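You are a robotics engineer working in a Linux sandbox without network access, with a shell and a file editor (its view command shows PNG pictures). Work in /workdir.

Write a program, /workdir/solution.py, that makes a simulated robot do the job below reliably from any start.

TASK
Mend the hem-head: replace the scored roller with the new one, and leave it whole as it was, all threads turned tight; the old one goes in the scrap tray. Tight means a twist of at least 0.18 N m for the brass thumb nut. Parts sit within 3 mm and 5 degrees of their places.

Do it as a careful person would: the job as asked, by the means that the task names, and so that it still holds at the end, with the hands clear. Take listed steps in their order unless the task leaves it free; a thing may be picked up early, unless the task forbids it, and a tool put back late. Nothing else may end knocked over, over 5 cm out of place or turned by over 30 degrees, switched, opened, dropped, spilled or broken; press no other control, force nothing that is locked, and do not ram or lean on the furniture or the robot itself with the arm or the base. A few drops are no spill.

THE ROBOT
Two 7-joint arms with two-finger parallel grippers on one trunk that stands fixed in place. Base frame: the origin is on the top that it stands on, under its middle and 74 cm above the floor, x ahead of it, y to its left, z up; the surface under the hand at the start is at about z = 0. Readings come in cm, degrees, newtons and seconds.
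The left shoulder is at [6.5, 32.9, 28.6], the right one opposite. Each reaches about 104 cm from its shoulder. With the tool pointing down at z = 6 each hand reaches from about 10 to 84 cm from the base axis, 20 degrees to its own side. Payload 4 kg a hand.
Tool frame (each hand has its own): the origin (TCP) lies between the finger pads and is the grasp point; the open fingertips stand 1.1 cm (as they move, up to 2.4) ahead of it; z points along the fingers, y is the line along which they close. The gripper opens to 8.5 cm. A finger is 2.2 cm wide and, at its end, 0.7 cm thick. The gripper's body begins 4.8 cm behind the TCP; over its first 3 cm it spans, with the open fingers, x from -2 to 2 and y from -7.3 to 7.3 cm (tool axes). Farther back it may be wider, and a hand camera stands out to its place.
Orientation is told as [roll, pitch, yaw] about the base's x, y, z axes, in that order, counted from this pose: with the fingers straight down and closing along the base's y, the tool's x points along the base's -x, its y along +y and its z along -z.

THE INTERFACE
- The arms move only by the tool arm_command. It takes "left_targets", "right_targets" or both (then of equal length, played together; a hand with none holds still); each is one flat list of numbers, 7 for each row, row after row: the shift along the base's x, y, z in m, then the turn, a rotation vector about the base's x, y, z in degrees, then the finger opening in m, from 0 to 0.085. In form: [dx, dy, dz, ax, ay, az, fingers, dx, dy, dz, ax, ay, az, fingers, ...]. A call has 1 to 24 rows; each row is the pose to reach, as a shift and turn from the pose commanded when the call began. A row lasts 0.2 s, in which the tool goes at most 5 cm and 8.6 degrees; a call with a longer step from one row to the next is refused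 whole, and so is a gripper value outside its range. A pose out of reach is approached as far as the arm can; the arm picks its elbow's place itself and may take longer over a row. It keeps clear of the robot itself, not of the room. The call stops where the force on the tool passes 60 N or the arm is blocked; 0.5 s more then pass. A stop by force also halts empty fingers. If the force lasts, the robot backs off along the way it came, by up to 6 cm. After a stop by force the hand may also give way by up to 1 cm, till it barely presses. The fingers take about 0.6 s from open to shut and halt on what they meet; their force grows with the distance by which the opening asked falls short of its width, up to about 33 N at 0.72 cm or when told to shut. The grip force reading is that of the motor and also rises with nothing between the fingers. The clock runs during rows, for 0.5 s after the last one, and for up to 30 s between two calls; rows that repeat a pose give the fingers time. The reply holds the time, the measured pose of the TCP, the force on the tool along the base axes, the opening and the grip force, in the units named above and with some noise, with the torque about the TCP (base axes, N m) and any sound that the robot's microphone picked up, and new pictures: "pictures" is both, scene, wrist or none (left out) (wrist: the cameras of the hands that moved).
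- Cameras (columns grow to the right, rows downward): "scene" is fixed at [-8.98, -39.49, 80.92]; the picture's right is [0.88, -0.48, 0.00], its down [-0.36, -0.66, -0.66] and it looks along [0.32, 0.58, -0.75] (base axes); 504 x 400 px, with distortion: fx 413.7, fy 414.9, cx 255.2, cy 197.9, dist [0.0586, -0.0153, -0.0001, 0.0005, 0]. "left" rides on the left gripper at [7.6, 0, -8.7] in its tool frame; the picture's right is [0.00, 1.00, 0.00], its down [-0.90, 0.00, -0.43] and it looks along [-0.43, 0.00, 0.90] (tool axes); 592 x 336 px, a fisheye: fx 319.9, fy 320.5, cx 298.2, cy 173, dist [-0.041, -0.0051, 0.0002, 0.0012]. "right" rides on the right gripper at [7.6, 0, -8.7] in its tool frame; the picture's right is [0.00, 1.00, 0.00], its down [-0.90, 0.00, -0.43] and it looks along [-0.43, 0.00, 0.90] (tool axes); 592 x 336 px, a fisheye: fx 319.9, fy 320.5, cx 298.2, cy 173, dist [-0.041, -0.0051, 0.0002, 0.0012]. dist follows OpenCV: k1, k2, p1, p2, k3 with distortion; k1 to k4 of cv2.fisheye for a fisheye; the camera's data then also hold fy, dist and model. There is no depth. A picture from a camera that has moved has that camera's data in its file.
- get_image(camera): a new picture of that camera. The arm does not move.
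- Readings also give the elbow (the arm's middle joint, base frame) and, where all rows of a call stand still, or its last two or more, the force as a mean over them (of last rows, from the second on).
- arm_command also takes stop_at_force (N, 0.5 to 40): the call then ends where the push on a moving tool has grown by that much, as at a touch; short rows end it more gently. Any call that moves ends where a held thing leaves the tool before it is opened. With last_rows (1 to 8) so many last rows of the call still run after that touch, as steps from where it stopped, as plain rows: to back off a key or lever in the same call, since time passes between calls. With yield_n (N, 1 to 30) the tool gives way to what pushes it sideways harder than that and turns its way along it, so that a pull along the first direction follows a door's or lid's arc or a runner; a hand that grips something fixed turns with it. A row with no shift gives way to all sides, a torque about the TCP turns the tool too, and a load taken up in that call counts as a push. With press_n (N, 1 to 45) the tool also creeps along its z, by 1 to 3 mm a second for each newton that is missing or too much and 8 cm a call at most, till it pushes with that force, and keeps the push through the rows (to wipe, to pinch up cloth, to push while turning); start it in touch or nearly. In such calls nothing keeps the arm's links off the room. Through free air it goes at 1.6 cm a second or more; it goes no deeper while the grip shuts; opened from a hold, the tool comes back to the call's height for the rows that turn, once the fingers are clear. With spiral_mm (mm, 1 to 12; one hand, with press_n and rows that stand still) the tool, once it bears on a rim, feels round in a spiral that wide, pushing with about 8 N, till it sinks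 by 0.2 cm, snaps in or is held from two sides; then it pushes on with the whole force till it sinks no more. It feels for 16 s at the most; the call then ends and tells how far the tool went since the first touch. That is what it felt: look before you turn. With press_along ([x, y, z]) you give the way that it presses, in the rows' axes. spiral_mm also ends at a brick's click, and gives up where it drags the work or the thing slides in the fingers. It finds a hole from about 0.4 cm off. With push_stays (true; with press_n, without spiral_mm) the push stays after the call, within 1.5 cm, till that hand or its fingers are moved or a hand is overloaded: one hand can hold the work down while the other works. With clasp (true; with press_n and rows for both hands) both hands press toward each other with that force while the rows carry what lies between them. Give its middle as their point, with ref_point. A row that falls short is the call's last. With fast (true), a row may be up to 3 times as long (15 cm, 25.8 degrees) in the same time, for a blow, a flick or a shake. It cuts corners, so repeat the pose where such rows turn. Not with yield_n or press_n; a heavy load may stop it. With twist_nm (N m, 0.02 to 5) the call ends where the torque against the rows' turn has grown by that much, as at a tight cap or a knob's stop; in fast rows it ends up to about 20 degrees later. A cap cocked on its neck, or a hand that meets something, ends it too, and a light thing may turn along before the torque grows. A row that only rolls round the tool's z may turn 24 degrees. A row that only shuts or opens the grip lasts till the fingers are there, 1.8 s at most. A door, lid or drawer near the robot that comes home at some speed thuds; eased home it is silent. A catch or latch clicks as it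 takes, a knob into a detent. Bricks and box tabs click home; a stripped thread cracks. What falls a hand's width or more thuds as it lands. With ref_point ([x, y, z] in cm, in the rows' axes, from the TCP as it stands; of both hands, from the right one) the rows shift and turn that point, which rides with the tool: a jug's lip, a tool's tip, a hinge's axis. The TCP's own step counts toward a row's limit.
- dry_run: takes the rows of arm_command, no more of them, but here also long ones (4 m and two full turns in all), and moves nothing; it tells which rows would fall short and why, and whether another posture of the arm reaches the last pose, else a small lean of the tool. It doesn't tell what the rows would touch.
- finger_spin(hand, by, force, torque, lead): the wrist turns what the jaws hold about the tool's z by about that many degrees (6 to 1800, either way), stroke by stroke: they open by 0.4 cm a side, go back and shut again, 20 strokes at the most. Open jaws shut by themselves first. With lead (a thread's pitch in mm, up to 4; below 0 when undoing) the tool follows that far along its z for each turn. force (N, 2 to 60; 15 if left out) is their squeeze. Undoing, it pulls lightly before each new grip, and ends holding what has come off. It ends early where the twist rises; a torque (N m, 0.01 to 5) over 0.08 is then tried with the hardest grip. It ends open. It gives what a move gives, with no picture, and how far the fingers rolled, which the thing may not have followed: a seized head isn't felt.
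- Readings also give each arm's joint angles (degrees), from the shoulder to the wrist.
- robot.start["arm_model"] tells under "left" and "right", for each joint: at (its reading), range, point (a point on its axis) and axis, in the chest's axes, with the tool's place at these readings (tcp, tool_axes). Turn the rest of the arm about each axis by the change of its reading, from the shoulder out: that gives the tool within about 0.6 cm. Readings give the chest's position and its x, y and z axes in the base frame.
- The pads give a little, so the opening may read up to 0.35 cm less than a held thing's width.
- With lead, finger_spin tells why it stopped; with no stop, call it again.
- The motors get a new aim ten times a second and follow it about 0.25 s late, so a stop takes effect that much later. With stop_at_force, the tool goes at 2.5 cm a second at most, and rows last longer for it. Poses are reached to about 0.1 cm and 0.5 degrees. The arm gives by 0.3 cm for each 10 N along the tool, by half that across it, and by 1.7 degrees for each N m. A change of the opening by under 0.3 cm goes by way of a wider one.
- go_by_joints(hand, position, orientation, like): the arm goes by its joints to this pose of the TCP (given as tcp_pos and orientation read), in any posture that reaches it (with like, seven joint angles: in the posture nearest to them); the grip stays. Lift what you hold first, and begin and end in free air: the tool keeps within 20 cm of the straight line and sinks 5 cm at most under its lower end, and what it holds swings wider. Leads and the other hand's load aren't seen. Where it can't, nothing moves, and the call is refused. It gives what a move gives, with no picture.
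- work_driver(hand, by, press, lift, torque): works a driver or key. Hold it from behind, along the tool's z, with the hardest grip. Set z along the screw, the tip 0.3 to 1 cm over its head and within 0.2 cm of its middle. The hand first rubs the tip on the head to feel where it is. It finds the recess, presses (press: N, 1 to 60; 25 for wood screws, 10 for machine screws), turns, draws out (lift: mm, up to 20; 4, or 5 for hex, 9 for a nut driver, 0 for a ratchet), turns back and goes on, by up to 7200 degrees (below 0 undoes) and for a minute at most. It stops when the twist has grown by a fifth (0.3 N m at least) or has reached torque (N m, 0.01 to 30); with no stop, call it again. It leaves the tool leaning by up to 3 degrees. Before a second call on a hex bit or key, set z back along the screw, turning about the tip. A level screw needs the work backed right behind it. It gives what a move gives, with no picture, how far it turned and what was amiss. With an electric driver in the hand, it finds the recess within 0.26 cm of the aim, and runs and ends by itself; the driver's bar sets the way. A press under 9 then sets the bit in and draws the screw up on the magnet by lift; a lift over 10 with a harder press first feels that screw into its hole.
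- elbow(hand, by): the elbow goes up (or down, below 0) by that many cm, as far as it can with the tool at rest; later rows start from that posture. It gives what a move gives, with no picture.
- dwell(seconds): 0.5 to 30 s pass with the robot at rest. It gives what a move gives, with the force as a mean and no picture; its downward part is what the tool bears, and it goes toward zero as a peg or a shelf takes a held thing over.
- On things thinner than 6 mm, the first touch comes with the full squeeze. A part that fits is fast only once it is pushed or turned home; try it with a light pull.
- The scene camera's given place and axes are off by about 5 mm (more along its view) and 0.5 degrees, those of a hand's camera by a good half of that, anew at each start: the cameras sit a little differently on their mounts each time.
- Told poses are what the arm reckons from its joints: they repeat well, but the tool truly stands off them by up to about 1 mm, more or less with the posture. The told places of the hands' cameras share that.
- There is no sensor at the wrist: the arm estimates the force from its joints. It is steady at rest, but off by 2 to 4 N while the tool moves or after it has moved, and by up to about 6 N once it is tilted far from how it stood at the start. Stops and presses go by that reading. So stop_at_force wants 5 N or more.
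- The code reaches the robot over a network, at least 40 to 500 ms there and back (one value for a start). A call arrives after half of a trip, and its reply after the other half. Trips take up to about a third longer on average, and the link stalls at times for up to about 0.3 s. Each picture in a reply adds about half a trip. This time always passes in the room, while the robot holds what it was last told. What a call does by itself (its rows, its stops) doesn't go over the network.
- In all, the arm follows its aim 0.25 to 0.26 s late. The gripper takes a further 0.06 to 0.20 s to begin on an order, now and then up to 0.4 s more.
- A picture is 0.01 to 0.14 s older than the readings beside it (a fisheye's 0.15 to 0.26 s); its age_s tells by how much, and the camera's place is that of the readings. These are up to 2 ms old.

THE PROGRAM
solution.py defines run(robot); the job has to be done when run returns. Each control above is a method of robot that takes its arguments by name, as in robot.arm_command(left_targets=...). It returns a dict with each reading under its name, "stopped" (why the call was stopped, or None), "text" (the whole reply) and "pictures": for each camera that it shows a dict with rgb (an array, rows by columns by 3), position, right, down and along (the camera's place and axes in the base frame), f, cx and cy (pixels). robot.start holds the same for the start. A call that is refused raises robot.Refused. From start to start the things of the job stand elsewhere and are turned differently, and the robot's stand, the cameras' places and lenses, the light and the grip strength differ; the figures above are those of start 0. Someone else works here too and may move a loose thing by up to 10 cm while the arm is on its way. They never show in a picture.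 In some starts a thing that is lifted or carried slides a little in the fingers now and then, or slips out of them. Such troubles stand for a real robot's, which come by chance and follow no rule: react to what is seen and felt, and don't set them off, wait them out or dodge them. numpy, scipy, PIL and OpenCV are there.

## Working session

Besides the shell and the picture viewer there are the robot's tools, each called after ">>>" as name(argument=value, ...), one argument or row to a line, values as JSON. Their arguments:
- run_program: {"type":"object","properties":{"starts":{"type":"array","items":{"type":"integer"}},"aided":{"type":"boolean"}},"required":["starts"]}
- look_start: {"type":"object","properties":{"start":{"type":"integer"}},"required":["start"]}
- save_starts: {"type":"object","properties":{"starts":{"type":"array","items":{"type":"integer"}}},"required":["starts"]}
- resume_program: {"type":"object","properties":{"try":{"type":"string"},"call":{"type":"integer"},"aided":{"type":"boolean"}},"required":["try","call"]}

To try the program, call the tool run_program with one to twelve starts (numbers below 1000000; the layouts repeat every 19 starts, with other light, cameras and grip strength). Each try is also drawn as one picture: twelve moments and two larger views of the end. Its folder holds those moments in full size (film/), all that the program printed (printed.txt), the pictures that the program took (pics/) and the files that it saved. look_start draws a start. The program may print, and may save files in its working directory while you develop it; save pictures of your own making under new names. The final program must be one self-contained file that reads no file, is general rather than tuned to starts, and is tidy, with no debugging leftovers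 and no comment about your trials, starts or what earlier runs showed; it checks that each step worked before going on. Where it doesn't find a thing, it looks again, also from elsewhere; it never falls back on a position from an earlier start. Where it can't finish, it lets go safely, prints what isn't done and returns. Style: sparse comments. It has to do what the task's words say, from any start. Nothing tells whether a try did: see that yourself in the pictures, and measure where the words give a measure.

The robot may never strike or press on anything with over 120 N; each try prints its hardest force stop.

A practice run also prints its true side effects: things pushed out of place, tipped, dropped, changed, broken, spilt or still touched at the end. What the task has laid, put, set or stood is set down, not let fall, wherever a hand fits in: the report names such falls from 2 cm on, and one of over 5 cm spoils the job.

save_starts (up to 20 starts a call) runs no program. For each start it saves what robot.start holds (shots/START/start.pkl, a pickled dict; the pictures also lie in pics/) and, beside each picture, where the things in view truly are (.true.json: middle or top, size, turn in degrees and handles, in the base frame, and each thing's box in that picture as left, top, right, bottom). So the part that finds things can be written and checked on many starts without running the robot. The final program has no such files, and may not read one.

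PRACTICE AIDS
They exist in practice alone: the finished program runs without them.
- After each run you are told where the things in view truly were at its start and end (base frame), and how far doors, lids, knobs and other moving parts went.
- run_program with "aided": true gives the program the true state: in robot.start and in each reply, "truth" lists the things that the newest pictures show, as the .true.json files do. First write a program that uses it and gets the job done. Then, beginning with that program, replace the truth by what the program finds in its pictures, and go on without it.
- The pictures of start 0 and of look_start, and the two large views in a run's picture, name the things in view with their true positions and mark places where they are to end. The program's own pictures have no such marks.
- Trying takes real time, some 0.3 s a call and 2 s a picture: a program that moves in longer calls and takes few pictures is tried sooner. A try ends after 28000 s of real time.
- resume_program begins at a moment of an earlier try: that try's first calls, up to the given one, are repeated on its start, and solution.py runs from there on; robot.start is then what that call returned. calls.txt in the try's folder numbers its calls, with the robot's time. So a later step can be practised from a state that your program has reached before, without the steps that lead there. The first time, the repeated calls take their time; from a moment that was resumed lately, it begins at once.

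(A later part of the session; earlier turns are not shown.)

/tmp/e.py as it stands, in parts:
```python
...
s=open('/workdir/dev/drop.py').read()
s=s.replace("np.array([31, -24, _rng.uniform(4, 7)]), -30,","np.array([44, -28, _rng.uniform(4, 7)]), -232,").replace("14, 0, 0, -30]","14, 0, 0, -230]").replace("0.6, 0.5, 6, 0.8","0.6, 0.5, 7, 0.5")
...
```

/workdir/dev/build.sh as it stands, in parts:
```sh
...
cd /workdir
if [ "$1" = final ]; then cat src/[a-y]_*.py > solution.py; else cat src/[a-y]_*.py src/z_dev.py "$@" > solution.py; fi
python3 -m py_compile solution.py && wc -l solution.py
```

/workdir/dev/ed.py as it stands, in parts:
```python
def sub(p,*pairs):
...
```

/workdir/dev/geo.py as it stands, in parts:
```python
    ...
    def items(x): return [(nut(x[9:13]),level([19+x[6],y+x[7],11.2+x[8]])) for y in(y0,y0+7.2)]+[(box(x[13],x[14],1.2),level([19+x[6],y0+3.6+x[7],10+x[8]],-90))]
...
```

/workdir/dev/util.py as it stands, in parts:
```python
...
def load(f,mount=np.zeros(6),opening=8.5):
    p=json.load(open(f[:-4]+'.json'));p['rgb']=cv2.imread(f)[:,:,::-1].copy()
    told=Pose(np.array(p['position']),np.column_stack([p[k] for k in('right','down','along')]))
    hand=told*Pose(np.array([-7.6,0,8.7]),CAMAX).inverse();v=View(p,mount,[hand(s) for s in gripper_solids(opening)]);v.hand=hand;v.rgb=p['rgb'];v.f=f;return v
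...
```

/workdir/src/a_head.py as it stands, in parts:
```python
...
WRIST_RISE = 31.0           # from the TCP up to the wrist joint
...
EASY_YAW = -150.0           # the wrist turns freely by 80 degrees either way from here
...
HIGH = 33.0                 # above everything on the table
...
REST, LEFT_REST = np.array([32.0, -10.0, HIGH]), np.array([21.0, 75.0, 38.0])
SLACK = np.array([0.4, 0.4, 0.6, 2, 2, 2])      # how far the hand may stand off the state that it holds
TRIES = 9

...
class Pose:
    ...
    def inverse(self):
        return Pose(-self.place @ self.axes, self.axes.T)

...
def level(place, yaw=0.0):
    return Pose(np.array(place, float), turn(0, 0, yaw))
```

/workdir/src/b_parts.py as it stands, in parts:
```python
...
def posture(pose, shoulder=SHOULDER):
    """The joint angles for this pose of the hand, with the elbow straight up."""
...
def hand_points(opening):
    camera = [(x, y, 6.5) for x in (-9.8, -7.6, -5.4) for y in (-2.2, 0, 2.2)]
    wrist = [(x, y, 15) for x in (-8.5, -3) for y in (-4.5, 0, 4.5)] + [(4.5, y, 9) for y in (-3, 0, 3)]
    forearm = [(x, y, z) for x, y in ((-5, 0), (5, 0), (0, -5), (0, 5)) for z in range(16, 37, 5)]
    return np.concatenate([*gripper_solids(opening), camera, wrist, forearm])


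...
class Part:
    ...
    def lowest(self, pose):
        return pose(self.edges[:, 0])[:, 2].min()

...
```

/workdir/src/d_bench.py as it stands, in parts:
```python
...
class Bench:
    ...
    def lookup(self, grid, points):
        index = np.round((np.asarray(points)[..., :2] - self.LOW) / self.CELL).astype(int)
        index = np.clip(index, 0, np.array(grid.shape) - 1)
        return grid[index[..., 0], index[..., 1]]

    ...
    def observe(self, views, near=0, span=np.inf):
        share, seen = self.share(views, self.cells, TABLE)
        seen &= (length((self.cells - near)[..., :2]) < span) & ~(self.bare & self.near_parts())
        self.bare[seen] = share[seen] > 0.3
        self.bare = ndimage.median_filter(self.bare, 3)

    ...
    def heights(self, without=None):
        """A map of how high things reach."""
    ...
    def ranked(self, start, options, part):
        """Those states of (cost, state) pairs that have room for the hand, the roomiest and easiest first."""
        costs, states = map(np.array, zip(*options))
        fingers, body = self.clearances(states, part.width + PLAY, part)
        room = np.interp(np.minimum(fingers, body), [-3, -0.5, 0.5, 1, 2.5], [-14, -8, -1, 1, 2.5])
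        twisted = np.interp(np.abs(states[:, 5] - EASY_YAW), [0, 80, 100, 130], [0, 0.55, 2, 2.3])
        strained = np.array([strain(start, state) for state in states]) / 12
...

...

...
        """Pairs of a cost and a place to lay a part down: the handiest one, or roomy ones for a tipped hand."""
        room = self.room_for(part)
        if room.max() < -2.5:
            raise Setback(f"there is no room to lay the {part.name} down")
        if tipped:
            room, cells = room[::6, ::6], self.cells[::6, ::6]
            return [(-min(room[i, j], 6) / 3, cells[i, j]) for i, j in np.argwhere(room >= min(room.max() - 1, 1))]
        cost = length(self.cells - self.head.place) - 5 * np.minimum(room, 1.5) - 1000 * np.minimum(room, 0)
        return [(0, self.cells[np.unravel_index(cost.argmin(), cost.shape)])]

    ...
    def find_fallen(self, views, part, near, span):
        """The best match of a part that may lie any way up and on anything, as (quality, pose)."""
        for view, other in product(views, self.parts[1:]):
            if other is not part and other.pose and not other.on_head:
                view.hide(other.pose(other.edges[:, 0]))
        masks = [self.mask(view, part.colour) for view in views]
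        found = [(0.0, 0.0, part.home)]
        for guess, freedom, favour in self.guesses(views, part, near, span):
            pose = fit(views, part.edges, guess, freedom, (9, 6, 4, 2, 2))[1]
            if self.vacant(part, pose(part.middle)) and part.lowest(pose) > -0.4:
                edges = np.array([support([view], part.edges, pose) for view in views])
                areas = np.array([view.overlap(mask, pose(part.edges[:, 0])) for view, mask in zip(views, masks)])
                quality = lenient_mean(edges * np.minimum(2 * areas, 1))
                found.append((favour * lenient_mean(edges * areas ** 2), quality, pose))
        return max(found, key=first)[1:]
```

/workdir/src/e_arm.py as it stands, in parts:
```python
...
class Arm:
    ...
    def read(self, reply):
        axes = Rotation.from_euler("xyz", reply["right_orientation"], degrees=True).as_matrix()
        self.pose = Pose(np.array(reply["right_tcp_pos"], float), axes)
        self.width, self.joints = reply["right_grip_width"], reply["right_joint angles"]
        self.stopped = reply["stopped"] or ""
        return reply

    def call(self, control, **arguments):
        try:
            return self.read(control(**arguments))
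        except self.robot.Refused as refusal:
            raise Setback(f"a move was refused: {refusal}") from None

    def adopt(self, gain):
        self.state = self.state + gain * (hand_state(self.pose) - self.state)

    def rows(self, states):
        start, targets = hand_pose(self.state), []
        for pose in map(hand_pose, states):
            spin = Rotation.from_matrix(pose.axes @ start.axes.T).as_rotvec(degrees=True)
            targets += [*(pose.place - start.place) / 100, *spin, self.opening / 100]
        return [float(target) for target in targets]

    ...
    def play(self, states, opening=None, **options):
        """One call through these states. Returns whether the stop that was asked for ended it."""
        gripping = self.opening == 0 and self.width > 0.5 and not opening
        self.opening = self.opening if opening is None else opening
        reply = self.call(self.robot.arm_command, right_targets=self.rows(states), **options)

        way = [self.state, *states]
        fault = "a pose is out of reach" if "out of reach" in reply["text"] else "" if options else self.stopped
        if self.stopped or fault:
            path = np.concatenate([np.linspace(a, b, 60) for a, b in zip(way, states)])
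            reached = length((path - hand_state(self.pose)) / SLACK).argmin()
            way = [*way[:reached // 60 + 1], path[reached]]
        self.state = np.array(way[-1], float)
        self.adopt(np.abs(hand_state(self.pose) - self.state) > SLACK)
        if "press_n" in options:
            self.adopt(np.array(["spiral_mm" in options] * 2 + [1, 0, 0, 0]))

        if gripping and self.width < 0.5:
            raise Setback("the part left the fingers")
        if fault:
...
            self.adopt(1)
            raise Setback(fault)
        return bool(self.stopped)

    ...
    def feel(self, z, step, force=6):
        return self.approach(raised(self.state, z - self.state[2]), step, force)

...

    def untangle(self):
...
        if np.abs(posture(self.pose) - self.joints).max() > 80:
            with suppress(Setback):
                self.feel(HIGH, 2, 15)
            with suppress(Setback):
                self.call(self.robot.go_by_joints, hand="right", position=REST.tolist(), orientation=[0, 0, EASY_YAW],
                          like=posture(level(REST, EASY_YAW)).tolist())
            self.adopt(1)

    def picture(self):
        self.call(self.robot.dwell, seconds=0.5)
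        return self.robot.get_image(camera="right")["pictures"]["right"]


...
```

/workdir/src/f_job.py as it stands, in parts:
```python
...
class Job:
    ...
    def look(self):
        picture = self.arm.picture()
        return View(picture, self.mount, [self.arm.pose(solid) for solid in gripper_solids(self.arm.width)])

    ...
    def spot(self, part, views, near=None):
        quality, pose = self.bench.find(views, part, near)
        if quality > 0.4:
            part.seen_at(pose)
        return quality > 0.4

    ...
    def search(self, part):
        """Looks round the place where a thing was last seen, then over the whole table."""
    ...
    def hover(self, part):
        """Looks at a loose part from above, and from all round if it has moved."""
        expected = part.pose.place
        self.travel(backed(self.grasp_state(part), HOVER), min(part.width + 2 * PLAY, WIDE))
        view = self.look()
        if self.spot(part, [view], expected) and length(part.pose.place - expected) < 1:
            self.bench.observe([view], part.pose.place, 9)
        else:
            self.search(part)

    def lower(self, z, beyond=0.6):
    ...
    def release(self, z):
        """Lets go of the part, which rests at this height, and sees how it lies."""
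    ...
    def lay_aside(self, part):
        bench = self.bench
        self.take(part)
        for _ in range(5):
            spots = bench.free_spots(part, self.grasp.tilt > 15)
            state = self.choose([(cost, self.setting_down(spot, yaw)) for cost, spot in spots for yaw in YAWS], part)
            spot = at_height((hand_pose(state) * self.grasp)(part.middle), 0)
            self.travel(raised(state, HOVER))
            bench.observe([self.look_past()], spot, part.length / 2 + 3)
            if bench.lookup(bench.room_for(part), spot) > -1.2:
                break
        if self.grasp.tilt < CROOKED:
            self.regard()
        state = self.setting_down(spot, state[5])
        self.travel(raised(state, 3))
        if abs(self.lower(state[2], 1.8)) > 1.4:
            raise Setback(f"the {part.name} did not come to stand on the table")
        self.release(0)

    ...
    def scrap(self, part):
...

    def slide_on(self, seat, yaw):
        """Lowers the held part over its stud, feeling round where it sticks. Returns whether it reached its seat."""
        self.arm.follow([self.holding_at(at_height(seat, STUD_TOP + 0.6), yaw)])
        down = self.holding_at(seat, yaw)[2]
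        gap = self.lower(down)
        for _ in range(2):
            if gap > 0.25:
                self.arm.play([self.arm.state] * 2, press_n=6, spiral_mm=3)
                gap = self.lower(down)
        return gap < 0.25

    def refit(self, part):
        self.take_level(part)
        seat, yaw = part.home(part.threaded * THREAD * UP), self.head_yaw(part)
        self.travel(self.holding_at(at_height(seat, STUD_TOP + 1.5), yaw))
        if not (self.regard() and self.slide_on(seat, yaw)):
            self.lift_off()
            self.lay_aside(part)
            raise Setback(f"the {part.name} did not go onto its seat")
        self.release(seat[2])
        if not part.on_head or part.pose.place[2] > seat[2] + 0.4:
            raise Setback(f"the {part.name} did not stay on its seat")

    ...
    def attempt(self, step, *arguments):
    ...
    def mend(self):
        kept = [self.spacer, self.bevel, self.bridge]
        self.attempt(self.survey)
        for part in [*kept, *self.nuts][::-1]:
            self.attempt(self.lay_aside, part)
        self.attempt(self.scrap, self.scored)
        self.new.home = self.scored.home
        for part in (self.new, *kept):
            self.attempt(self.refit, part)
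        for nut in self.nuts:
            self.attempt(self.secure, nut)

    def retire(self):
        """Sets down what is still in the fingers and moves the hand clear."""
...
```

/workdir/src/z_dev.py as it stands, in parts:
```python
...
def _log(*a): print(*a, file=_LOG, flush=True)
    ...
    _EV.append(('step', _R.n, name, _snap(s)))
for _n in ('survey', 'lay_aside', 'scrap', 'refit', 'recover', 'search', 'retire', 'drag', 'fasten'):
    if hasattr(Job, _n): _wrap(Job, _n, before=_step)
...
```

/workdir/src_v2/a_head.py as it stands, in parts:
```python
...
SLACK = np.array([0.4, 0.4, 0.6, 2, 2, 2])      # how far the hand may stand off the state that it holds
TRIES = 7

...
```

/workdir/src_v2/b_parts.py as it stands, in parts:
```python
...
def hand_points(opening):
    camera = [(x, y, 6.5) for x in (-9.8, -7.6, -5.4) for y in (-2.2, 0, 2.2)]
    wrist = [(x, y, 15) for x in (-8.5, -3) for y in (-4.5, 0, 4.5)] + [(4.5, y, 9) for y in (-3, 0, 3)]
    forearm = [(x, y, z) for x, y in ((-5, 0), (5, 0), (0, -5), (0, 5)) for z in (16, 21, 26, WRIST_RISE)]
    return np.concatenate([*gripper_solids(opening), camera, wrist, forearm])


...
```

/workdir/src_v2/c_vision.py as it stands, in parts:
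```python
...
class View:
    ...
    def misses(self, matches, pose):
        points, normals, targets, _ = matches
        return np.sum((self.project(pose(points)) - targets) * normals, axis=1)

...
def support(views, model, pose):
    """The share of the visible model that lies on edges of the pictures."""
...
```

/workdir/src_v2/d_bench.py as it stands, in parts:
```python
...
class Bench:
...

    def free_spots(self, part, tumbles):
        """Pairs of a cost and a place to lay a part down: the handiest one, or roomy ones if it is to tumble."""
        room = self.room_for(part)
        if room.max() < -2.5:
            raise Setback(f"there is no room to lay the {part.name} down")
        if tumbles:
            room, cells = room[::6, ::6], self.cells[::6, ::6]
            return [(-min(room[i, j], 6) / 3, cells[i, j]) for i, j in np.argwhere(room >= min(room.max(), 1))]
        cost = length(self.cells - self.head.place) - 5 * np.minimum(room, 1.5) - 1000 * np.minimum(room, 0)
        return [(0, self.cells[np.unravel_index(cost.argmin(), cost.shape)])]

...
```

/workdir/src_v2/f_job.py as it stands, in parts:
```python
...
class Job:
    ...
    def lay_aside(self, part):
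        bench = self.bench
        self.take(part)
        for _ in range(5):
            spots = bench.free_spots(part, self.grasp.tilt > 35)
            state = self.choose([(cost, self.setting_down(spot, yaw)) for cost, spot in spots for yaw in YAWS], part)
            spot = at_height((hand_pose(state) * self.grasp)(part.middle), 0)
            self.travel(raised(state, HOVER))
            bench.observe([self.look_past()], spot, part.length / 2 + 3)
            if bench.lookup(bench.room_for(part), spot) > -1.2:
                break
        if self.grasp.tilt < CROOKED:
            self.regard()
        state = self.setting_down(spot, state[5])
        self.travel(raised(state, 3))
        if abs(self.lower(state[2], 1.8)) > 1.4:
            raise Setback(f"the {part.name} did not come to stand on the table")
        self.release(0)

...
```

View /workdir/m0.png

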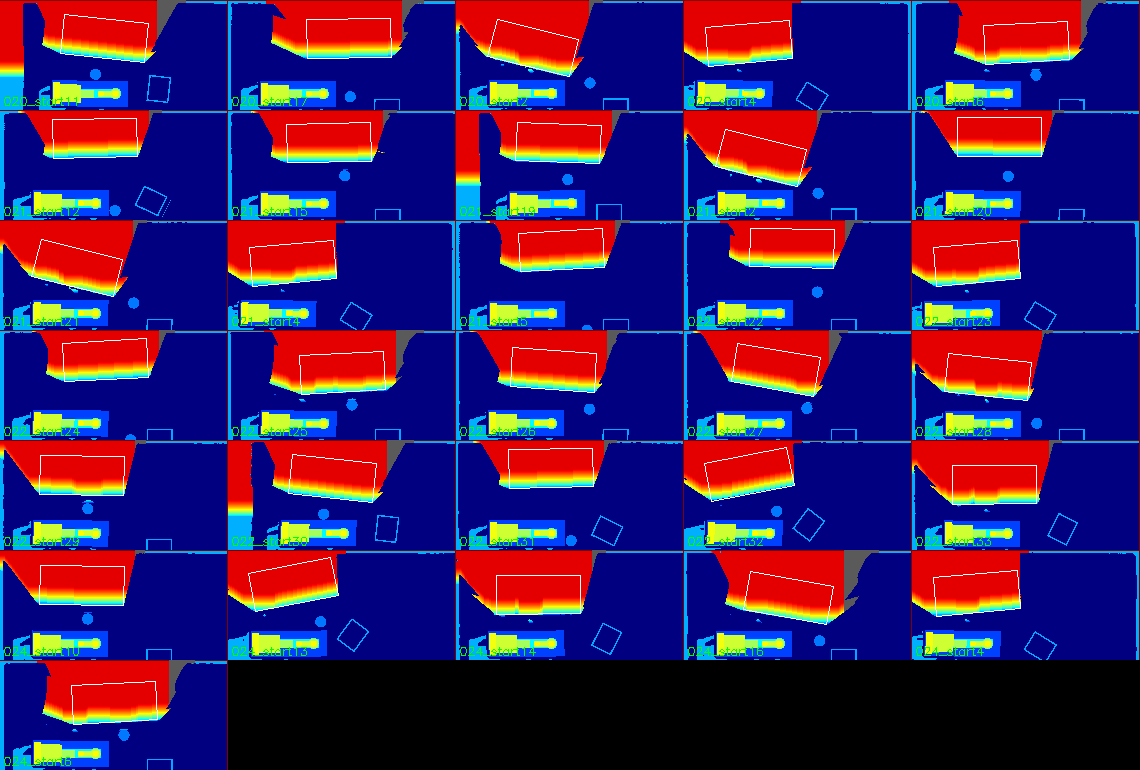

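```bash
cd /workdir && cat > /tmp/e7.py <<'E'
exec(open('/workdir/dev/ed.py').read())
sub('a_head.py',("TRIES = 7","TRIES = 9"))
sub('b_parts.py',("for z in (16, 21, 26, WRIST_RISE)]","for z in range(16, 37, 5)]"))
sub('d_bench.py',
("        return [states[k] for k in np.argsort(costs + twisted + strained - room) if body[k] > 0]",
"        order = np.argsort(costs + twisted + strained - room - 30 * np.minimum(body, 0))\n        return [states[k] for k in order if body[k] > -2]"),
("def free_spots(self, part, tumbles):","def free_spots(self, part, tipped):"),
("or roomy ones if it is to tumble.","or roomy ones for a tipped hand."),
("        if tumbles:\n","        if tipped:\n"),
("np.argwhere(room >= min(room.max(), 1))","np.argwhere(room >= min(room.max() - 1, 1))"))
sub('e_arm.py',
("            self.call(self.robot.arm_command, right_targets=self.rows(way[:-5:-1]))","            self.call(self.robot.arm_command, right_targets=self.rows(way[::-1]))"),
(("    def untangle(","    def picture("),'''    def untangle(self):
        """Tries to bring the arm back to its usual posture if it has left that."""
        if np.abs(posture(self.pose) - self.joints).max() > 80:
            with suppress(Setback):
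                self.feel(HIGH, 2, 15)
            with suppress(Setback):
                self.call(self.robot.go_by_joints, hand="right", position=REST.tolist(), orientation=[0, 0, EASY_YAW],
                          like=posture(level(REST, EASY_YAW)).tolist())
            self.adopt(1)

'''))
sub('f_job.py',("bench.free_spots(part, self.grasp.tilt > 35)","bench.free_spots(part, self.grasp.tilt > 15)"))
E
python3 /tmp/e7.py; cat > dev/offset.py <<'E'
# dev only: misleads the first seating of each part
_rng = np.random.default_rng(); _done = set(); _slide = Job.slide_on
def _bad_slide(s, seat, yaw):
    if s.held.name not in _done:
        _done.add(s.held.name); r = _rng.uniform(0.15, 0.45) * _rng.choice([-1, 1])
        s.grasp = Pose(s.grasp.place + [r, 0, 0], s.grasp.axes); _log('== DROP', s.held.name, 'offset', round(r, 2), 'call', _R.n, 't', 0)
    return _slide(s, seat, yaw)
Job.slide_on = _bad_slide
E
dev/build.sh dev/offset.py
```

```text
1428 solution.py
```

>>> run_program(
  starts=[3,9],
  aided=true,
)

```text
start 3: the program ran to its end; ended at 1163 s after 525 calls; force stops 0; side effects: none; picture: runs/025_start3/film.png
truly, at the start (base frame, cm): new roller middle [29.6, -2.8, 1.0], turned -148.0 degrees; bevelled pre-hem roller middle [19.0, 16.0, 9.0], turned -90.0 degrees; blue bearing bridge middle [19.0, 19.6, 10.6], turned -90.0 degrees; brass thumb nut middle [19.0, 16.0, 12.1], turned -90.0 degrees; brass thumb nut middle [19.0, 23.2, 12.1], turned -90.0 degrees; scored roller middle [19.0, 16.0, 5.9], turned -90.0 degrees; scrap tray top [11.0, -16.0, 0.4], turned -90.0 degrees; leaflet middle [51.6, 9.9, 13.3], turned -91.0 degrees; scrap tray middle [11.0, -16.0, 1.4], turned -90.0 degrees
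truly, at the end (base frame, cm): new roller middle [19.0, 16.0, 5.9], turned -148.0 degrees; bevelled pre-hem roller middle [19.0, 16.0, 9.0], turned -95.0 degrees; blue bearing bridge middle [19.0, 19.6, 10.6], turned -90.0 degrees; brass thumb nut middle [19.0, 16.0, 12.1], turned -132.0 degrees; brass thumb nut middle [19.0, 23.2, 12.1], turned -133.0 degrees; scored roller middle [10.9, -16.0, 1.4], turned -157.0 degrees; scrap tray top [11.0, -16.0, 0.4], turned -90.0 degrees; leaflet middle [51.6, 9.9, 13.3], turned -91.0 degrees; scrap tray middle [11.0, -16.0, 1.4], turned -90.0 degrees
Trying again: the spacer is not where it should be.
calls 525 t 1162.8 cpu 50

start 9: the program ran to its end; ended at 1562 s after 695 calls; force stops 0; side effects: none; picture: runs/025_start9/film.png
truly, at the start (base frame, cm): new roller middle [19.1, 1.3, 1.0], turned 78.0 degrees; bevelled pre-hem roller middle [19.0, 16.0, 9.0], turned -90.0 degrees; blue bearing bridge middle [19.0, 19.6, 10.6], turned -90.0 degrees; brass thumb nut middle [19.0, 16.0, 12.1], turned -90.0 degrees; brass thumb nut middle [19.0, 23.2, 12.1], turned -90.0 degrees; scored roller middle [19.0, 16.0, 5.9], turned -90.0 degrees; scrap tray top [11.0, -16.0, 0.4], turned -90.0 degrees; leaflet middle [42.3, 25.7, 13.3], turned -96.0 degrees; scrap tray middle [11.0, -16.0, 1.4], turned -90.0 degrees
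truly, at the end (base frame, cm): new roller middle [19.0, 16.0, 5.9], turned 81.0 degrees; bevelled pre-hem roller middle [19.0, 16.0, 9.0], turned -98.0 degrees; blue bearing bridge middle [18.9, 19.7, 10.6], turned -90.0 degrees; brass thumb nut middle [19.0, 16.0, 12.1], turned -131.0 degrees; brass thumb nut middle [19.0, 23.2, 12.1], turned -91.0 degrees; scored roller middle [10.9, -15.9, 1.4], turned -80.0 degrees; scrap tray top [11.0, -16.0, 0.4], turned -90.0 degrees; scrap tray middle [11.0, -16.0, 1.4], turned -90.0 degrees; leaflet middle [42.3, 25.7, 13.3], turned -96.0 degrees
Trying again: the spacer did not stay on its seat.
Trying again: the spacer is not where it should be.
Trying again: the spacer is not where it should be.
Trying again: the spacer is not where it should be.
Trying again: the spacer is not where it should be.
Trying again: the fingers did not close on the spacer.
calls 695 t 1562.2 cpu 79
```

```bash
cd /workdir; MAX=45 python3 dev/rep.py 'runs/025*' | sed -E 's/array//g; s/yaw [-0-9.]+$//; s/^ *DROP[^|]*\| (==)?//; s/ t 0$//; s/right hand out of reach: //' | cut -c1-170
```

```text
## runs/025_start3
 DROP new roller offset -0.22 call 249
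  refit spacer | confirm 266 0.01 [25.48 4.11 0. ] [ 0. 0. 180.] err [-5.02 8.21 0. ] true [30.5, -4.1, 0.6] tilt 0 
  search spacer | fallen 277 spacer 0.79 [30.58 -4.16 0.6 ] T 0 err [ 0.08 -0.06 0. ] true [30.5, -4.1, 0.6] tilt 0 
 DROP spacer offset -0.42 call 296
lower gap 2.85
! 300 the right tool went since the first touch: [0.18, 0.11, -0.85] | stopped in row 2 (right hand): it sank and bears again, or is held from two sides
 DROP bevelled roller offset -0.26 call 320
 DROP bridge offset 0.28 call 340
lower gap 2.36
! 344 the right tool went since the first touch: [0.01, -0.29, -2.3] | stopped in row 2 (right hand): it sank and bears again, or is held from two sides
 DROP shaft nut offset 0.35 call 362
lower gap 0.42
! 367 the right tool went since the first touch: [-0.35, -0.16, -0.37] | stopped in row 2 (right hand): it sank and bears again, or is held from two sides
 DROP post nut offset -0.41 call 439
lower gap 0.45
! 444 the right tool went since the first touch: [0.37, 0.18, -0.35] | stopped in row 2 (right hand): it sank and bears again, or is held from two sides
confirm 449 0.24 [19.3 23.42 11.92] [ 0. 0. -150.2] err [0.3 0.22 0.02] true [19.0, 23.2, 12.8] tilt 0 
  search post nut | fallen 460 post nut 0.78 [18.99 23.23 12.84] T 0 err [-0.01 0.03 0.04] true [19.0, 23.2, 12.8] tilt 0 
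## runs/025_start9
 DROP new roller offset -0.18 call 251
 DROP spacer offset 0.45 call 271
lower gap 5.42
! 275 the right tool went since the first touch: [-0.3, -0.2, -3.11] | stopped in row 2 (right hand): it sank and bears again, or is held from two sides
lower gap 1.98
! 277 the right tool went since the first touch: [-0.02, -0.03, -1.93] | stopped in row 2 (right hand): it sank and bears again, or is held from two sides
confirm 282 0.39 [18.55 15.72 6.9 ] [ 0. 0. -149.8] err [-0.45 -0.28 0. ] true [19.0, 16.0, 7.5] tilt 0 
  search spacer | fallen 292 spacer 0.55 [32.85 -3.14 2.23] T 23 err [ 13.85 -19.14 -5.27] true [19.0, 16.0, 7.5] tilt 0 
  search spacer | fallen 302 spacer 0.5 [33.11 -3.95 2.02] T 18 err [ 14.11 -19.95 -5.48] true [19.0, 16.0, 7.5] tilt 0 
  refit spacer | choose [ 33.5 -4.14 3.9 8.79 17.97 -206.07] (([2.06]), ([1.58]))
  refit spacer | confirm 309 0.17 [32.95 -3.87 1.45] [ -8.9 -15.2 -175.2] err [ 14.11 -19.95 -5.48] true [19.0, 16.0, 7.5] tilt 0 
  search spacer | fallen 330 spacer 0.49 [33.14 -3.9 1.84] T 18 err [ 14.14 -19.9 -5.66] true [19.0, 16.0, 7.5] tilt 0 
  refit spacer | choose [ 33.47 -4.19 3.71 13.41 14.84 -222.09] (([2.5]), ([3.61]))
  refit spacer | confirm 335 0.24 [33. -3.77 1.27] [ -13.8 -11.7 -171.8]
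  search spacer | fallen 355 spacer 0.47 [33.14 -3.92 1.8 ] T 17 err [ 14.14 -19.92 -5.7 ] true [19.0, 16.0, 7.5] tilt 0 
  refit spacer | choose [ 33.45 -4.23 3.69 14.23 14.05 -225.36] (([2.5]), ([4.03]))
  refit spacer | confirm 360 0.21 [33.02 -3.8 1.23] [ -12. -11.6 -178.8]
  search spacer | fallen 370 spacer 0.49 [33.14 -3.89 1.87] T 18 err [ 14.14 -19.89 -5.63] true [19.0, 16.0, 7.5] tilt 0 
  search spacer | fallen 379 spacer 0.46 [33.15 -3.91 1.84] T 18 err [ 14.15 -19.91 -5.66] true [19.0, 16.0, 7.5] tilt 0 
  refit spacer | choose [ 33.45 -4.22 3.7 14.22 14.07 -225.3 ] (([2.5]), ([4.03]))
  refit spacer | confirm 384 0.23 [33.01 -3.77 1.27] [ -14.7 -11.3 -172.2]
  search spacer | fallen 394 spacer 0.46 [33.16 -3.91 1.81] T 18 err [ 14.16 -19.91 -5.69] true [19.0, 16.0, 7.5] tilt 0 
  search spacer | fallen 403 spacer 0.5 [33.14 -3.88 1.99] T 33 err [ 14.14 -19.88 -5.51] true [19.0, 16.0, 7.5] tilt 0 
  refit spacer | choose [ 32.51 -3.78 3.62 -4.49 -29.66 -188.61] (([2.24]), ([3.16]))
  refit spacer | confirm 408 0.47 [33.43 -3.88 1.48] [ -2.2 38.1 170.6]
  search spacer | fallen 419 spacer 0.6 [18.92 15.97 7.57] T 0 err [-0.08 -0.03 0.07] true [19.0, 16.0, 7.5] tilt 0 
 DROP bevelled roller offset -0.44 call 457
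lower gap 1.85
! 462 the right tool went since the first touch: [0.24, 0.09, -1.79] | stopped in row 2 (right hand): it sank and bears again, or is held from two sides
confirm 467 0.3 [19.32 16.19 8.1 ] [ 0. 0. -150.] err [0.32 0.19 0. ] true [19.0, 16.0, 9.0] tilt 0 
  search bevelled  | fallen 476 bevelled roller 0.75 [19.01 16.02 9.11] T 0 err [0.01 0.02 0.11] true [19.0, 16.0, 9.0] tilt 0 
 DROP bridge offset 0.38 call 498
lower gap 2.30
! 502 the right tool went since the first touch: [-0.05, -0.3, -2.3] | stopped in row 2 (right hand): it sank and bears again, or is held from two sides
confirm 507 0.67 [18.94 19.46 10. ] [ 0. 0. -90.] err [ 0.04 -0.24 0. ] true [18.9, 19.7, 10.6] tilt 0 
 DROP shaft nut offset 0.38 call 520
lower gap 0.38
! 525 the right tool went since the first touch: [-0.28, -0.17, -0.36] | stopped in row 2 (right hand): it sank and bears again, or is held from two sides
  refit post nut | choose [ 33.06 -3.85 2.71 -0. 0. -240. ] (([2.55]), ([2.24]))
  refit post nut | choose [ 33.16 -3.95 2.71 -0. 0. -240. ] (([2.55]), ([2.5]))
 DROP post nut offset -0.2 call 610
```

```bash
cd /workdir && cat > dev/moved.py <<'E'
import sys,glob,pickle,numpy as np
N={'scrap tray':'scrap tray','scored roller':'scored roller','new roller':'new roller','spacer':'bronze spacer','bevelled roller':'bevelled pre-hem roller','bridge':'blue bearing bridge','shaft nut':'brass thumb nut','post nut':'brass thumb nut'}
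for r in [r for a in sys.argv[1:] for r in sorted(glob.glob(a))]:
    ok={};told=set();step=''
    for e in pickle.load(open(r+'/events.pkl','rb')):
        if e[0]!='look':step=e[2];continue
        s=e[3]
        for n,p in s['poses'].items():
            if not p or n==s['held'] or p[0][2]>2:ok.pop(n,0);continue
            ts=[np.array(t['centre']) for t in e[2] if t['name']==N[n] and 'centre' in t]
            if len(ts)<(2 if 'nut' in n else 1):
                if any(np.linalg.norm((t-p[0])[:2])<.7 for t in ts):ok[n]=e[1]
                continue
            d=min(np.linalg.norm((t-p[0])[:2]) for t in ts)
            if d<.7:ok[n]=e[1]
            elif n in ok and n not in told:told.add(n);print(r[5:],n,'ok at',ok[n],'off by %.1f at'%d,e[1],step,p[0].round(1))
E
python3 dev/moved.py 'runs/02[125]*'; grep "^==" runs/025_start9/log.txt | sed -n 2,11p | cut -c1-60
```

```text
021_start12 new roller ok at 243 off by 15.4 at 249 search [17.6 11.8  0. ]
021_start2 shaft nut ok at 324 off by 5.5 at 330 search [17.8  7.5  0. ]
021_start20 shaft nut ok at 323 off by 13.8 at 329 search [18.8 15.9  0. ]
021_start21 post nut ok at 403 off by 5.5 at 410 search [19.  21.5  0. ]
022_start25 bridge ok at 225 off by 6.2 at 229 lay_aside [ 25.5 -14.1   0. ]
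022_start25 shaft nut ok at 356 off by 7.0 at 362 search [19.2  9.4  0. ]
022_start25 post nut ok at 480 off by 3.8 at 487 search [19.  12.2  0. ]
022_start29 bevelled roller ok at 237 off by 9.4 at 244 refit [15.5 -3.9  0. ]
025_start3 spacer ok at 261 off by 9.6 at 266 refit [25.5  4.1  0. ]
025_start9 post nut ok at 160 off by 7.4 at 164 lay_aside [25.5 -4.4  0. ]
== lay_aside post nut call 32 t 57.2
== lay_aside shaft nut call 96 t 216.2
== lay_aside bridge call 160 t 372.3
== lay_aside bevelled roller call 183 t 407.3
== lay_aside spacer call 202 t 440.7
== scrap scored roller call 221 t 472.4
== refit new roller call 238 t 503.7
== DROP new roller offset -0.18 call 251 t 0
== refit spacer call 258 t 536.0
== DROP spacer offset 0.45 call 271 t 0
```

```bash
cd /workdir && cat > /tmp/e8.py <<'E'
exec(open('/workdir/dev/ed.py').read())
sub('d_bench.py',
('''        found = [(0.0, 0.0, part.home)]
''','''        props = ndimage.maximum_filter(self.heights(part), int(part.length / self.CELL) + 5)
        found = [(0.0, 0.0, part.home)]
'''),
('''                edges = np.array([support([view], part.edges, pose) for view in views])
''','''                afloat = favour == 1 and self.lookup(props, pose(part.middle)) <= max(part.lowest(pose) - 0.5, 0)
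                edges = np.array([support([view], part.edges, pose) for view in views]) * (0.7 if afloat else 1)
'''))
sub('f_job.py',
('''            self.bench.observe([view], part.pose.place, 9)
        else:
''','''            self.bench.observe([view], part.pose.place, 9)
        else:
            self.misses.clear()
'''),
("        self.release(seat[2])\n","        self.grasp = self.arm.pose.inverse() * level(seat, yaw)\n        self.release(seat[2])\n"),
("    def slide_on(self",'''    def review(self, part):
        """Sees that the scrapped part still lies in the tray, and puts it back if not."""
        if part is not self.held:
            self.hover(part)
            if not self.spot(self.tray, [self.look()], self.tray.pose.place):
                self.search(self.tray)
        self.scrap(part)

    def slide_on(self'''),
("            self.attempt(self.secure, nut)\n","            self.attempt(self.secure, nut)\n        self.attempt(self.review, self.scored)\n"))
sub('z_dev.py',("'drag', 'fasten'","'drag', 'fasten', 'review'"))
E
python3 /tmp/e8.py; dev/build.sh
```

```text
1433 solution.py
```

>>> run_program(
  starts=[34,35,36,37,38,39,40,42,44,48,54,55],
  aided=true,
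)

```text
start 34: the program ran to its end; ended at 1191 s after 615 calls; force stops 0; side effects: none; picture: runs/026_start34/film.png
truly, at the start (base frame, cm): new roller middle [32.8, 5.3, 1.0], turned -79.0 degrees; bevelled pre-hem roller middle [19.0, 16.0, 9.0], turned -90.0 degrees; blue bearing bridge middle [19.0, 19.6, 10.6], turned -90.0 degrees; brass thumb nut middle [19.0, 16.0, 12.1], turned -90.0 degrees; brass thumb nut middle [19.0, 23.2, 12.1], turned -90.0 degrees; scored roller middle [19.0, 16.0, 5.9], turned -90.0 degrees; scrap tray top [11.0, -16.0, 0.4], turned -90.0 degrees; leaflet middle [49.3, 13.0, 13.3], turned -89.0 degrees
truly, at the end (base frame, cm): new roller middle [19.0, 16.0, 5.9], turned 133.0 degrees; bevelled pre-hem roller middle [19.0, 16.0, 9.0], turned -95.0 degrees; blue bearing bridge middle [19.0, 19.5, 10.6], turned -90.0 degrees; brass thumb nut middle [19.0, 16.0, 12.1], turned -85.0 degrees; brass thumb nut middle [19.0, 23.2, 12.1], turned -133.0 degrees; scored roller middle [10.8, -16.1, 1.4], turned -80.0 degrees; scrap tray top [11.0, -16.0, 0.4], turned -90.0 degrees; leaflet middle [49.3, 13.0, 13.3], turned -89.0 degrees; scrap tray middle [11.0, -16.0, 1.4], turned -90.0 degrees
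Trying again: the part left the fingers.
Trying again: the shaft nut did not come to stand on the table.
Trying again: the shaft nut did not come to stand on the table.
Trying again: the part left the fingers.
Trying again: the shaft nut is not where it should be.
calls 615 t 1190.7 cpu 64

start 35: the program ran to its end; ended at 1055 s after 561 calls; force stops 0; side effects: none; picture: runs/026_start35/film.png
truly, at the start (base frame, cm): new roller middle [20.3, -4.1, 1.0], turned -143.0 degrees; bevelled pre-hem roller middle [19.0, 16.0, 9.0], turned -90.0 degrees; blue bearing bridge middle [19.0, 19.6, 10.6], turned -90.0 degrees; brass thumb nut middle [19.0, 16.0, 12.1], turned -90.0 degrees; brass thumb nut middle [19.0, 23.2, 12.1], turned -90.0 degrees; scored roller middle [19.0, 16.0, 5.9], turned -90.0 degrees; scrap tray top [11.0, -16.0, 0.4], turned -90.0 degrees; leaflet middle [41.7, 11.5, 13.3], turned -100.0 degrees
truly, at the end (base frame, cm): new roller middle [19.0, 16.0, 5.9], turned -158.0 degrees; bevelled pre-hem roller middle [19.0, 16.0, 9.0], turned -97.0 degrees; blue bearing bridge middle [19.1, 19.6, 10.6], turned -90.0 degrees; brass thumb nut middle [19.0, 16.0, 12.1], turned -136.0 degrees; brass thumb nut middle [19.0, 23.2, 12.1], turned -180.0 degrees; scored roller middle [11.0, -15.9, 1.4], turned -156.0 degrees; scrap tray top [11.0, -16.0, 0.4], turned -90.0 degrees; leaflet middle [41.7, 11.5, 13.3], turned -100.0 degrees; scrap tray middle [11.0, -16.0, 1.4], turned -90.0 degrees
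Trying again: the part left the fingers.
Trying again: the part left the fingers.
Trying again: the part left the fingers.
calls 561 t 1055.2 cpu 55

start 36: the program ran to its end; ended at 917 s after 492 calls; force stops 0; side effects: none; picture: runs/026_start36/film.png
truly, at the start (base frame, cm): new roller middle [17.3, 2.4, 1.0], turned 139.0 degrees; bevelled pre-hem roller middle [19.0, 16.0, 9.0], turned -90.0 degrees; blue bearing bridge middle [19.0, 19.6, 10.6], turned -90.0 degrees; brass thumb nut middle [19.0, 16.0, 12.1], turned -90.0 degrees; brass thumb nut middle [19.0, 23.2, 12.1], turned -90.0 degrees; scored roller middle [19.0, 16.0, 5.9], turned -90.0 degrees; scrap tray top [11.0, -16.0, 0.4], turned -90.0 degrees; leaflet middle [46.5, 3.3, 13.3], turned -89.0 degrees
truly, at the end (base frame, cm): new roller middle [19.0, 16.0, 5.9], turned 138.0 degrees; bevelled pre-hem roller middle [19.0, 16.0, 9.0], turned -80.0 degrees; blue bearing bridge middle [19.0, 19.6, 10.6], turned -90.0 degrees; brass thumb nut middle [19.0, 16.0, 12.1], turned -113.0 degrees; brass thumb nut middle [19.0, 23.2, 12.1], turned -132.0 degrees; scored roller middle [10.7, -16.1, 1.4], turned -156.0 degrees; scrap tray top [11.0, -16.0, 0.4], turned -90.0 degrees; leaflet middle [46.5, 3.3, 13.3], turned -89.0 degrees; scrap tray middle [11.0, -16.0, 1.4], turned -90.0 degrees
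calls 492 t 916.5 cpu 32

start 37: the program ran to its end; ended at 992 s after 503 calls; force stops 0; side effects: none; picture: runs/026_start37/film.png
truly, at the start (base frame, cm): new roller middle [14.6, 1.5, 1.0], turned -163.0 degrees; bevelled pre-hem roller middle [19.0, 16.0, 9.0], turned -90.0 degrees; blue bearing bridge middle [19.0, 19.6, 10.6], turned -90.0 degrees; brass thumb nut middle [19.0, 16.0, 12.1], turned -90.0 degrees; brass thumb nut middle [19.0, 23.2, 12.1], turned -90.0 degrees; scored roller middle [19.0, 16.0, 5.9], turned -90.0 degrees; scrap tray top [11.0, -16.0, 0.4], turned -90.0 degrees; leaflet middle [42.4, 10.3, 13.3], turned -104.0 degrees; scrap tray middle [11.0, -16.0, 1.4], turned -90.0 degrees
truly, at the end (base frame, cm): new roller middle [19.0, 16.0, 5.9], turned -123.0 degrees; bevelled pre-hem roller middle [19.0, 16.0, 9.0], turned -96.0 degrees; blue bearing bridge middle [19.0, 19.6, 10.6], turned -90.0 degrees; brass thumb nut middle [19.0, 16.0, 12.1], turned -133.0 degrees; brass thumb nut middle [19.0, 23.2, 12.1], turned -73.0 degrees; scored roller middle [10.8, -16.0, 1.4], turned -156.0 degrees; scrap tray top [11.0, -16.0, 0.4], turned -90.0 degrees; leaflet middle [42.4, 10.3, 13.3], turned -104.0 degrees; scrap tray middle [11.0, -16.0, 1.4], turned -90.0 degrees
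calls 503 t 991.5 cpu 16

start 38: the program ran to its end; ended at 897 s after 473 calls; force stops 0; side effects: none; picture: runs/026_start38/film.png
truly, at the start (base frame, cm): new roller middle [30.9, 7.9, 1.0], turned -179.0 degrees; bevelled pre-hem roller middle [19.0, 6.0, 9.0], turned -90.0 degrees; blue bearing bridge middle [19.0, 9.6, 10.6], turned -90.0 degrees; brass thumb nut middle [19.0, 6.0, 12.1], turned -90.0 degrees; brass thumb nut middle [19.0, 13.2, 12.1], turned -90.0 degrees; scored roller middle [19.0, 6.0, 5.9], turned -90.0 degrees; scrap tray top [13.3, -12.7, 0.4], turned -91.0 degrees; leaflet middle [49.3, 12.5, 13.3], turned -92.0 degrees; scrap tray middle [13.3, -12.7, 1.4], turned -91.0 degrees
truly, at the end (base frame, cm): new roller middle [19.0, 6.0, 5.9], turned 151.0 degrees; bevelled pre-hem roller middle [19.0, 6.0, 9.0], turned -80.0 degrees; blue bearing bridge middle [19.1, 9.6, 10.6], turned -90.0 degrees; brass thumb nut middle [19.0, 6.0, 12.1], turned -134.0 degrees; brass thumb nut middle [19.0, 13.2, 12.1], turned -135.0 degrees; scored roller middle [13.2, -12.7, 1.4], turned -95.0 degrees; scrap tray top [13.3, -12.7, 0.4], turned -91.0 degrees; leaflet middle [49.3, 12.5, 13.3], turned -92.0 degrees; scrap tray middle [13.3, -12.7, 1.4], turned -91.0 degrees
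calls 473 t 896.8 cpu 15

start 39: the program ran to its end; ended at 948 s after 475 calls; force stops 0; side effects: none; picture: runs/026_start39/film.png
truly, at the start (base frame, cm): new roller middle [32.5, 15.6, 1.0], turned 160.0 degrees; bevelled pre-hem roller middle [19.0, 16.0, 9.0], turned -90.0 degrees; blue bearing bridge middle [19.0, 19.6, 10.6], turned -90.0 degrees; brass thumb nut middle [19.0, 16.0, 12.1], turned -90.0 degrees; brass thumb nut middle [19.0, 23.2, 12.1], turned -90.0 degrees; scored roller middle [19.0, 16.0, 5.9], turned -90.0 degrees; scrap tray top [11.0, -16.0, 0.4], turned -90.0 degrees; leaflet middle [52.2, 19.9, 13.3], turned -90.0 degrees; scrap tray middle [11.0, -16.0, 1.4], turned -90.0 degrees
truly, at the end (base frame, cm): new roller middle [19.0, 16.0, 5.9], turned 145.0 degrees; bevelled pre-hem roller middle [19.0, 16.0, 9.0], turned -66.0 degrees; blue bearing bridge middle [19.0, 19.6, 10.6], turned -90.0 degrees; brass thumb nut middle [19.0, 16.0, 12.1], turned -133.0 degrees; brass thumb nut middle [19.0, 23.2, 12.1], turned -132.0 degrees; scored roller middle [11.0, -16.1, 1.4], turned -79.0 degrees; scrap tray top [11.0, -16.0, 0.4], turned -90.0 degrees; scrap tray middle [11.0, -16.0, 1.4], turned -90.0 degrees; leaflet middle [52.2, 19.9, 13.3], turned -90.0 degrees
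calls 475 t 948.2 cpu 16

start 40: the program ran to its end; ended at 989 s after 500 calls; force stops 0; side effects: none; picture: runs/026_start40/film.png
truly, at the start (base frame, cm): new roller middle [24.1, -3.2, 1.0], turned -86.0 degrees; bevelled pre-hem roller middle [19.0, 16.0, 9.0], turned -90.0 degrees; blue bearing bridge middle [19.0, 19.6, 10.6], turned -90.0 degrees; brass thumb nut middle [19.0, 16.0, 12.1], turned -90.0 degrees; brass thumb nut middle [19.0, 23.2, 12.1], turned -90.0 degrees; scored roller middle [19.0, 16.0, 5.9], turned -90.0 degrees; scrap tray top [11.0, -16.0, 0.4], turned -90.0 degrees; leaflet middle [41.6, 25.1, 13.3], turned -104.0 degrees; scrap tray middle [11.0, -16.0, 1.4], turned -90.0 degrees
truly, at the end (base frame, cm): new roller middle [19.0, 16.0, 5.9], turned -147.0 degrees; bevelled pre-hem roller middle [19.0, 16.0, 9.0], turned -96.0 degrees; blue bearing bridge middle [19.1, 19.6, 10.6], turned -90.0 degrees; brass thumb nut middle [19.0, 16.0, 12.1], turned -136.0 degrees; brass thumb nut middle [19.0, 23.2, 12.1], turned -135.0 degrees; scored roller middle [10.9, -15.9, 1.4], turned -160.0 degrees; scrap tray top [11.0, -16.0, 0.4], turned -90.0 degrees; scrap tray middle [11.0, -16.0, 1.4], turned -90.0 degrees; leaflet middle [41.6, 25.1, 13.3], turned -104.0 degrees
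calls 500 t 988.7 cpu 28

start 42: the program ran to its end; ended at 1085 s after 475 calls; force stops 0; side effects: none; picture: runs/026_start42/film.png
truly, at the start (base frame, cm): new roller middle [5.8, 14.2, 1.0], turned 132.0 degrees; bevelled pre-hem roller middle [19.0, 26.0, 9.0], turned -90.0 degrees; blue bearing bridge middle [19.0, 29.6, 10.6], turned -90.0 degrees; brass thumb nut middle [19.0, 26.0, 12.1], turned -90.0 degrees; brass thumb nut middle [19.0, 33.2, 12.1], turned -90.0 degrees; scored roller middle [19.0, 26.0, 5.9], turned -90.0 degrees; scrap tray top [17.0, -0.3, 0.4], turned 58.0 degrees; leaflet middle [44.1, 31.3, 13.3], turned -85.0 degrees; scrap tray middle [17.0, -0.3, 1.4], turned 58.0 degrees
truly, at the end (base frame, cm): new roller middle [19.0, 26.0, 5.9], turned 132.0 degrees; bevelled pre-hem roller middle [19.0, 26.0, 9.0], turned -80.0 degrees; blue bearing bridge middle [19.0, 29.6, 10.6], turned -90.0 degrees; brass thumb nut middle [19.0, 26.0, 12.1], turned -134.0 degrees; brass thumb nut middle [19.0, 33.2, 12.1], turned -134.0 degrees; scored roller middle [17.1, -0.3, 1.4], turned -125.0 degrees; scrap tray top [17.0, -0.3, 0.4], turned 58.0 degrees; scrap tray middle [17.0, -0.3, 1.4], turned 58.0 degrees
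calls 475 t 1085.2 cpu 15

start 44: the program ran to its end; ended at 869 s after 476 calls; force stops 0; side effects: none; picture: runs/026_start44/film.png
truly, at the start (base frame, cm): new roller middle [28.2, 1.8, 1.0], turned -43.0 degrees; bevelled pre-hem roller middle [19.0, 16.0, 9.0], turned -90.0 degrees; blue bearing bridge middle [19.0, 19.6, 10.6], turned -90.0 degrees; brass thumb nut middle [19.0, 16.0, 12.1], turned -90.0 degrees; brass thumb nut middle [19.0, 23.2, 12.1], turned -90.0 degrees; scored roller middle [19.0, 16.0, 5.9], turned -90.0 degrees; scrap tray top [11.0, -16.0, 0.4], turned -90.0 degrees; leaflet middle [44.3, 6.4, 13.3], turned -87.0 degrees; scrap tray middle [11.0, -16.0, 1.4], turned -90.0 degrees
truly, at the end (base frame, cm): new roller middle [19.0, 16.0, 5.9], turned 167.0 degrees; bevelled pre-hem roller middle [19.0, 16.0, 9.0], turned -95.0 degrees; blue bearing bridge middle [19.0, 19.6, 10.6], turned -90.0 degrees; brass thumb nut middle [19.0, 16.0, 12.1], turned -131.0 degrees; brass thumb nut middle [19.0, 23.2, 12.1], turned -132.0 degrees; scored roller middle [11.0, -16.0, 1.4], turned -80.0 degrees; scrap tray top [11.0, -16.0, 0.4], turned -90.0 degrees; leaflet middle [44.3, 6.4, 13.3], turned -87.0 degrees; scrap tray middle [11.0, -16.0, 1.4], turned -90.0 degrees
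calls 476 t 868.7 cpu 16

start 48: the program ran to its end; ended at 975 s after 528 calls; force stops 0; side effects: none; picture: runs/026_start48/film.png
truly, at the start (base frame, cm): new roller middle [31.2, 19.8, 1.0], turned -107.0 degrees; bevelled pre-hem roller middle [19.0, 16.0, 9.0], turned -90.0 degrees; blue bearing bridge middle [19.0, 19.6, 10.6], turned -90.0 degrees; brass thumb nut middle [19.0, 16.0, 12.1], turned -90.0 degrees; brass thumb nut middle [19.0, 23.2, 12.1], turned -90.0 degrees; scored roller middle [19.0, 16.0, 5.9], turned -90.0 degrees; scrap tray top [11.0, -16.0, 0.4], turned -90.0 degrees; leaflet middle [48.0, 22.8, 13.3], turned -91.0 degrees
truly, at the end (base frame, cm): new roller middle [19.0, 16.0, 5.9], turned 104.0 degrees; bevelled pre-hem roller middle [19.0, 16.0, 9.0], turned -50.0 degrees; blue bearing bridge middle [19.0, 19.7, 10.6], turned -90.0 degrees; brass thumb nut middle [19.0, 16.0, 12.1], turned -157.0 degrees; brass thumb nut middle [19.0, 23.2, 12.1], turned -133.0 degrees; scored roller middle [10.9, -16.0, 1.4], turned -157.0 degrees; scrap tray top [11.0, -16.0, 0.4], turned -90.0 degrees; scrap tray middle [11.0, -16.0, 1.4], turned -90.0 degrees; leaflet middle [48.0, 22.8, 13.3], turned -91.0 degrees
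Trying again: the part left the fingers.
calls 528 t 974.6 cpu 28

start 54: the program ran to its end; ended at 920 s after 486 calls; force stops 0; side effects: none; picture: runs/026_start54/film.png
truly, at the start (base frame, cm): new roller middle [20.3, -4.1, 1.0], turned -143.0 degrees; bevelled pre-hem roller middle [19.0, 16.0, 9.0], turned -90.0 degrees; blue bearing bridge middle [19.0, 19.6, 10.6], turned -90.0 degrees; brass thumb nut middle [19.0, 16.0, 12.1], turned -90.0 degrees; brass thumb nut middle [19.0, 23.2, 12.1], turned -90.0 degrees; scored roller middle [19.0, 16.0, 5.9], turned -90.0 degrees; scrap tray top [11.0, -16.0, 0.4], turned -90.0 degrees; leaflet middle [41.7, 11.5, 13.3], turned -100.0 degrees
truly, at the end (base frame, cm): new roller middle [19.0, 16.0, 5.9], turned -173.0 degrees; bevelled pre-hem roller middle [19.0, 16.0, 9.0], turned -95.0 degrees; blue bearing bridge middle [19.0, 19.6, 10.6], turned -90.0 degrees; brass thumb nut middle [19.0, 16.0, 12.1], turned -136.0 degrees; brass thumb nut middle [19.0, 23.2, 12.1], turned 180.0 degrees; scored roller middle [10.8, -15.8, 1.4], turned -156.0 degrees; scrap tray top [11.0, -16.0, 0.4], turned -90.0 degrees; leaflet middle [41.7, 11.5, 13.3], turned -100.0 degrees; scrap tray middle [11.0, -16.0, 1.4], turned -90.0 degrees
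calls 486 t 919.9 cpu 16

start 55: the program ran to its end; ended at 930 s after 497 calls; force stops 0; side effects: none; picture: runs/026_start55/film.png
truly, at the start (base frame, cm): new roller middle [17.3, 2.4, 1.0], turned 139.0 degrees; bevelled pre-hem roller middle [19.0, 16.0, 9.0], turned -90.0 degrees; blue bearing bridge middle [19.0, 19.6, 10.6], turned -90.0 degrees; brass thumb nut middle [19.0, 16.0, 12.1], turned -90.0 degrees; brass thumb nut middle [19.0, 23.2, 12.1], turned -90.0 degrees; scored roller middle [19.0, 16.0, 5.9], turned -90.0 degrees; scrap tray top [11.0, -16.0, 0.4], turned -90.0 degrees; leaflet middle [46.5, 3.3, 13.3], turned -89.0 degrees; scrap tray middle [11.0, -16.0, 1.4], turned -90.0 degrees
truly, at the end (base frame, cm): new roller middle [19.0, 16.0, 5.9], turned 139.0 degrees; bevelled pre-hem roller middle [19.0, 16.0, 9.0], turned -80.0 degrees; blue bearing bridge middle [19.0, 19.6, 10.6], turned -90.0 degrees; brass thumb nut middle [19.0, 16.0, 12.1], turned -179.0 degrees; brass thumb nut middle [19.0, 23.2, 12.1], turned -134.0 degrees; scored roller middle [10.9, -15.8, 1.4], turned -80.0 degrees; scrap tray top [11.0, -16.0, 0.4], turned -90.0 degrees; leaflet middle [46.5, 3.3, 13.3], turned -89.0 degrees; scrap tray middle [11.0, -16.0, 1.4], turned -90.0 degrees
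calls 497 t 929.9 cpu 29
```

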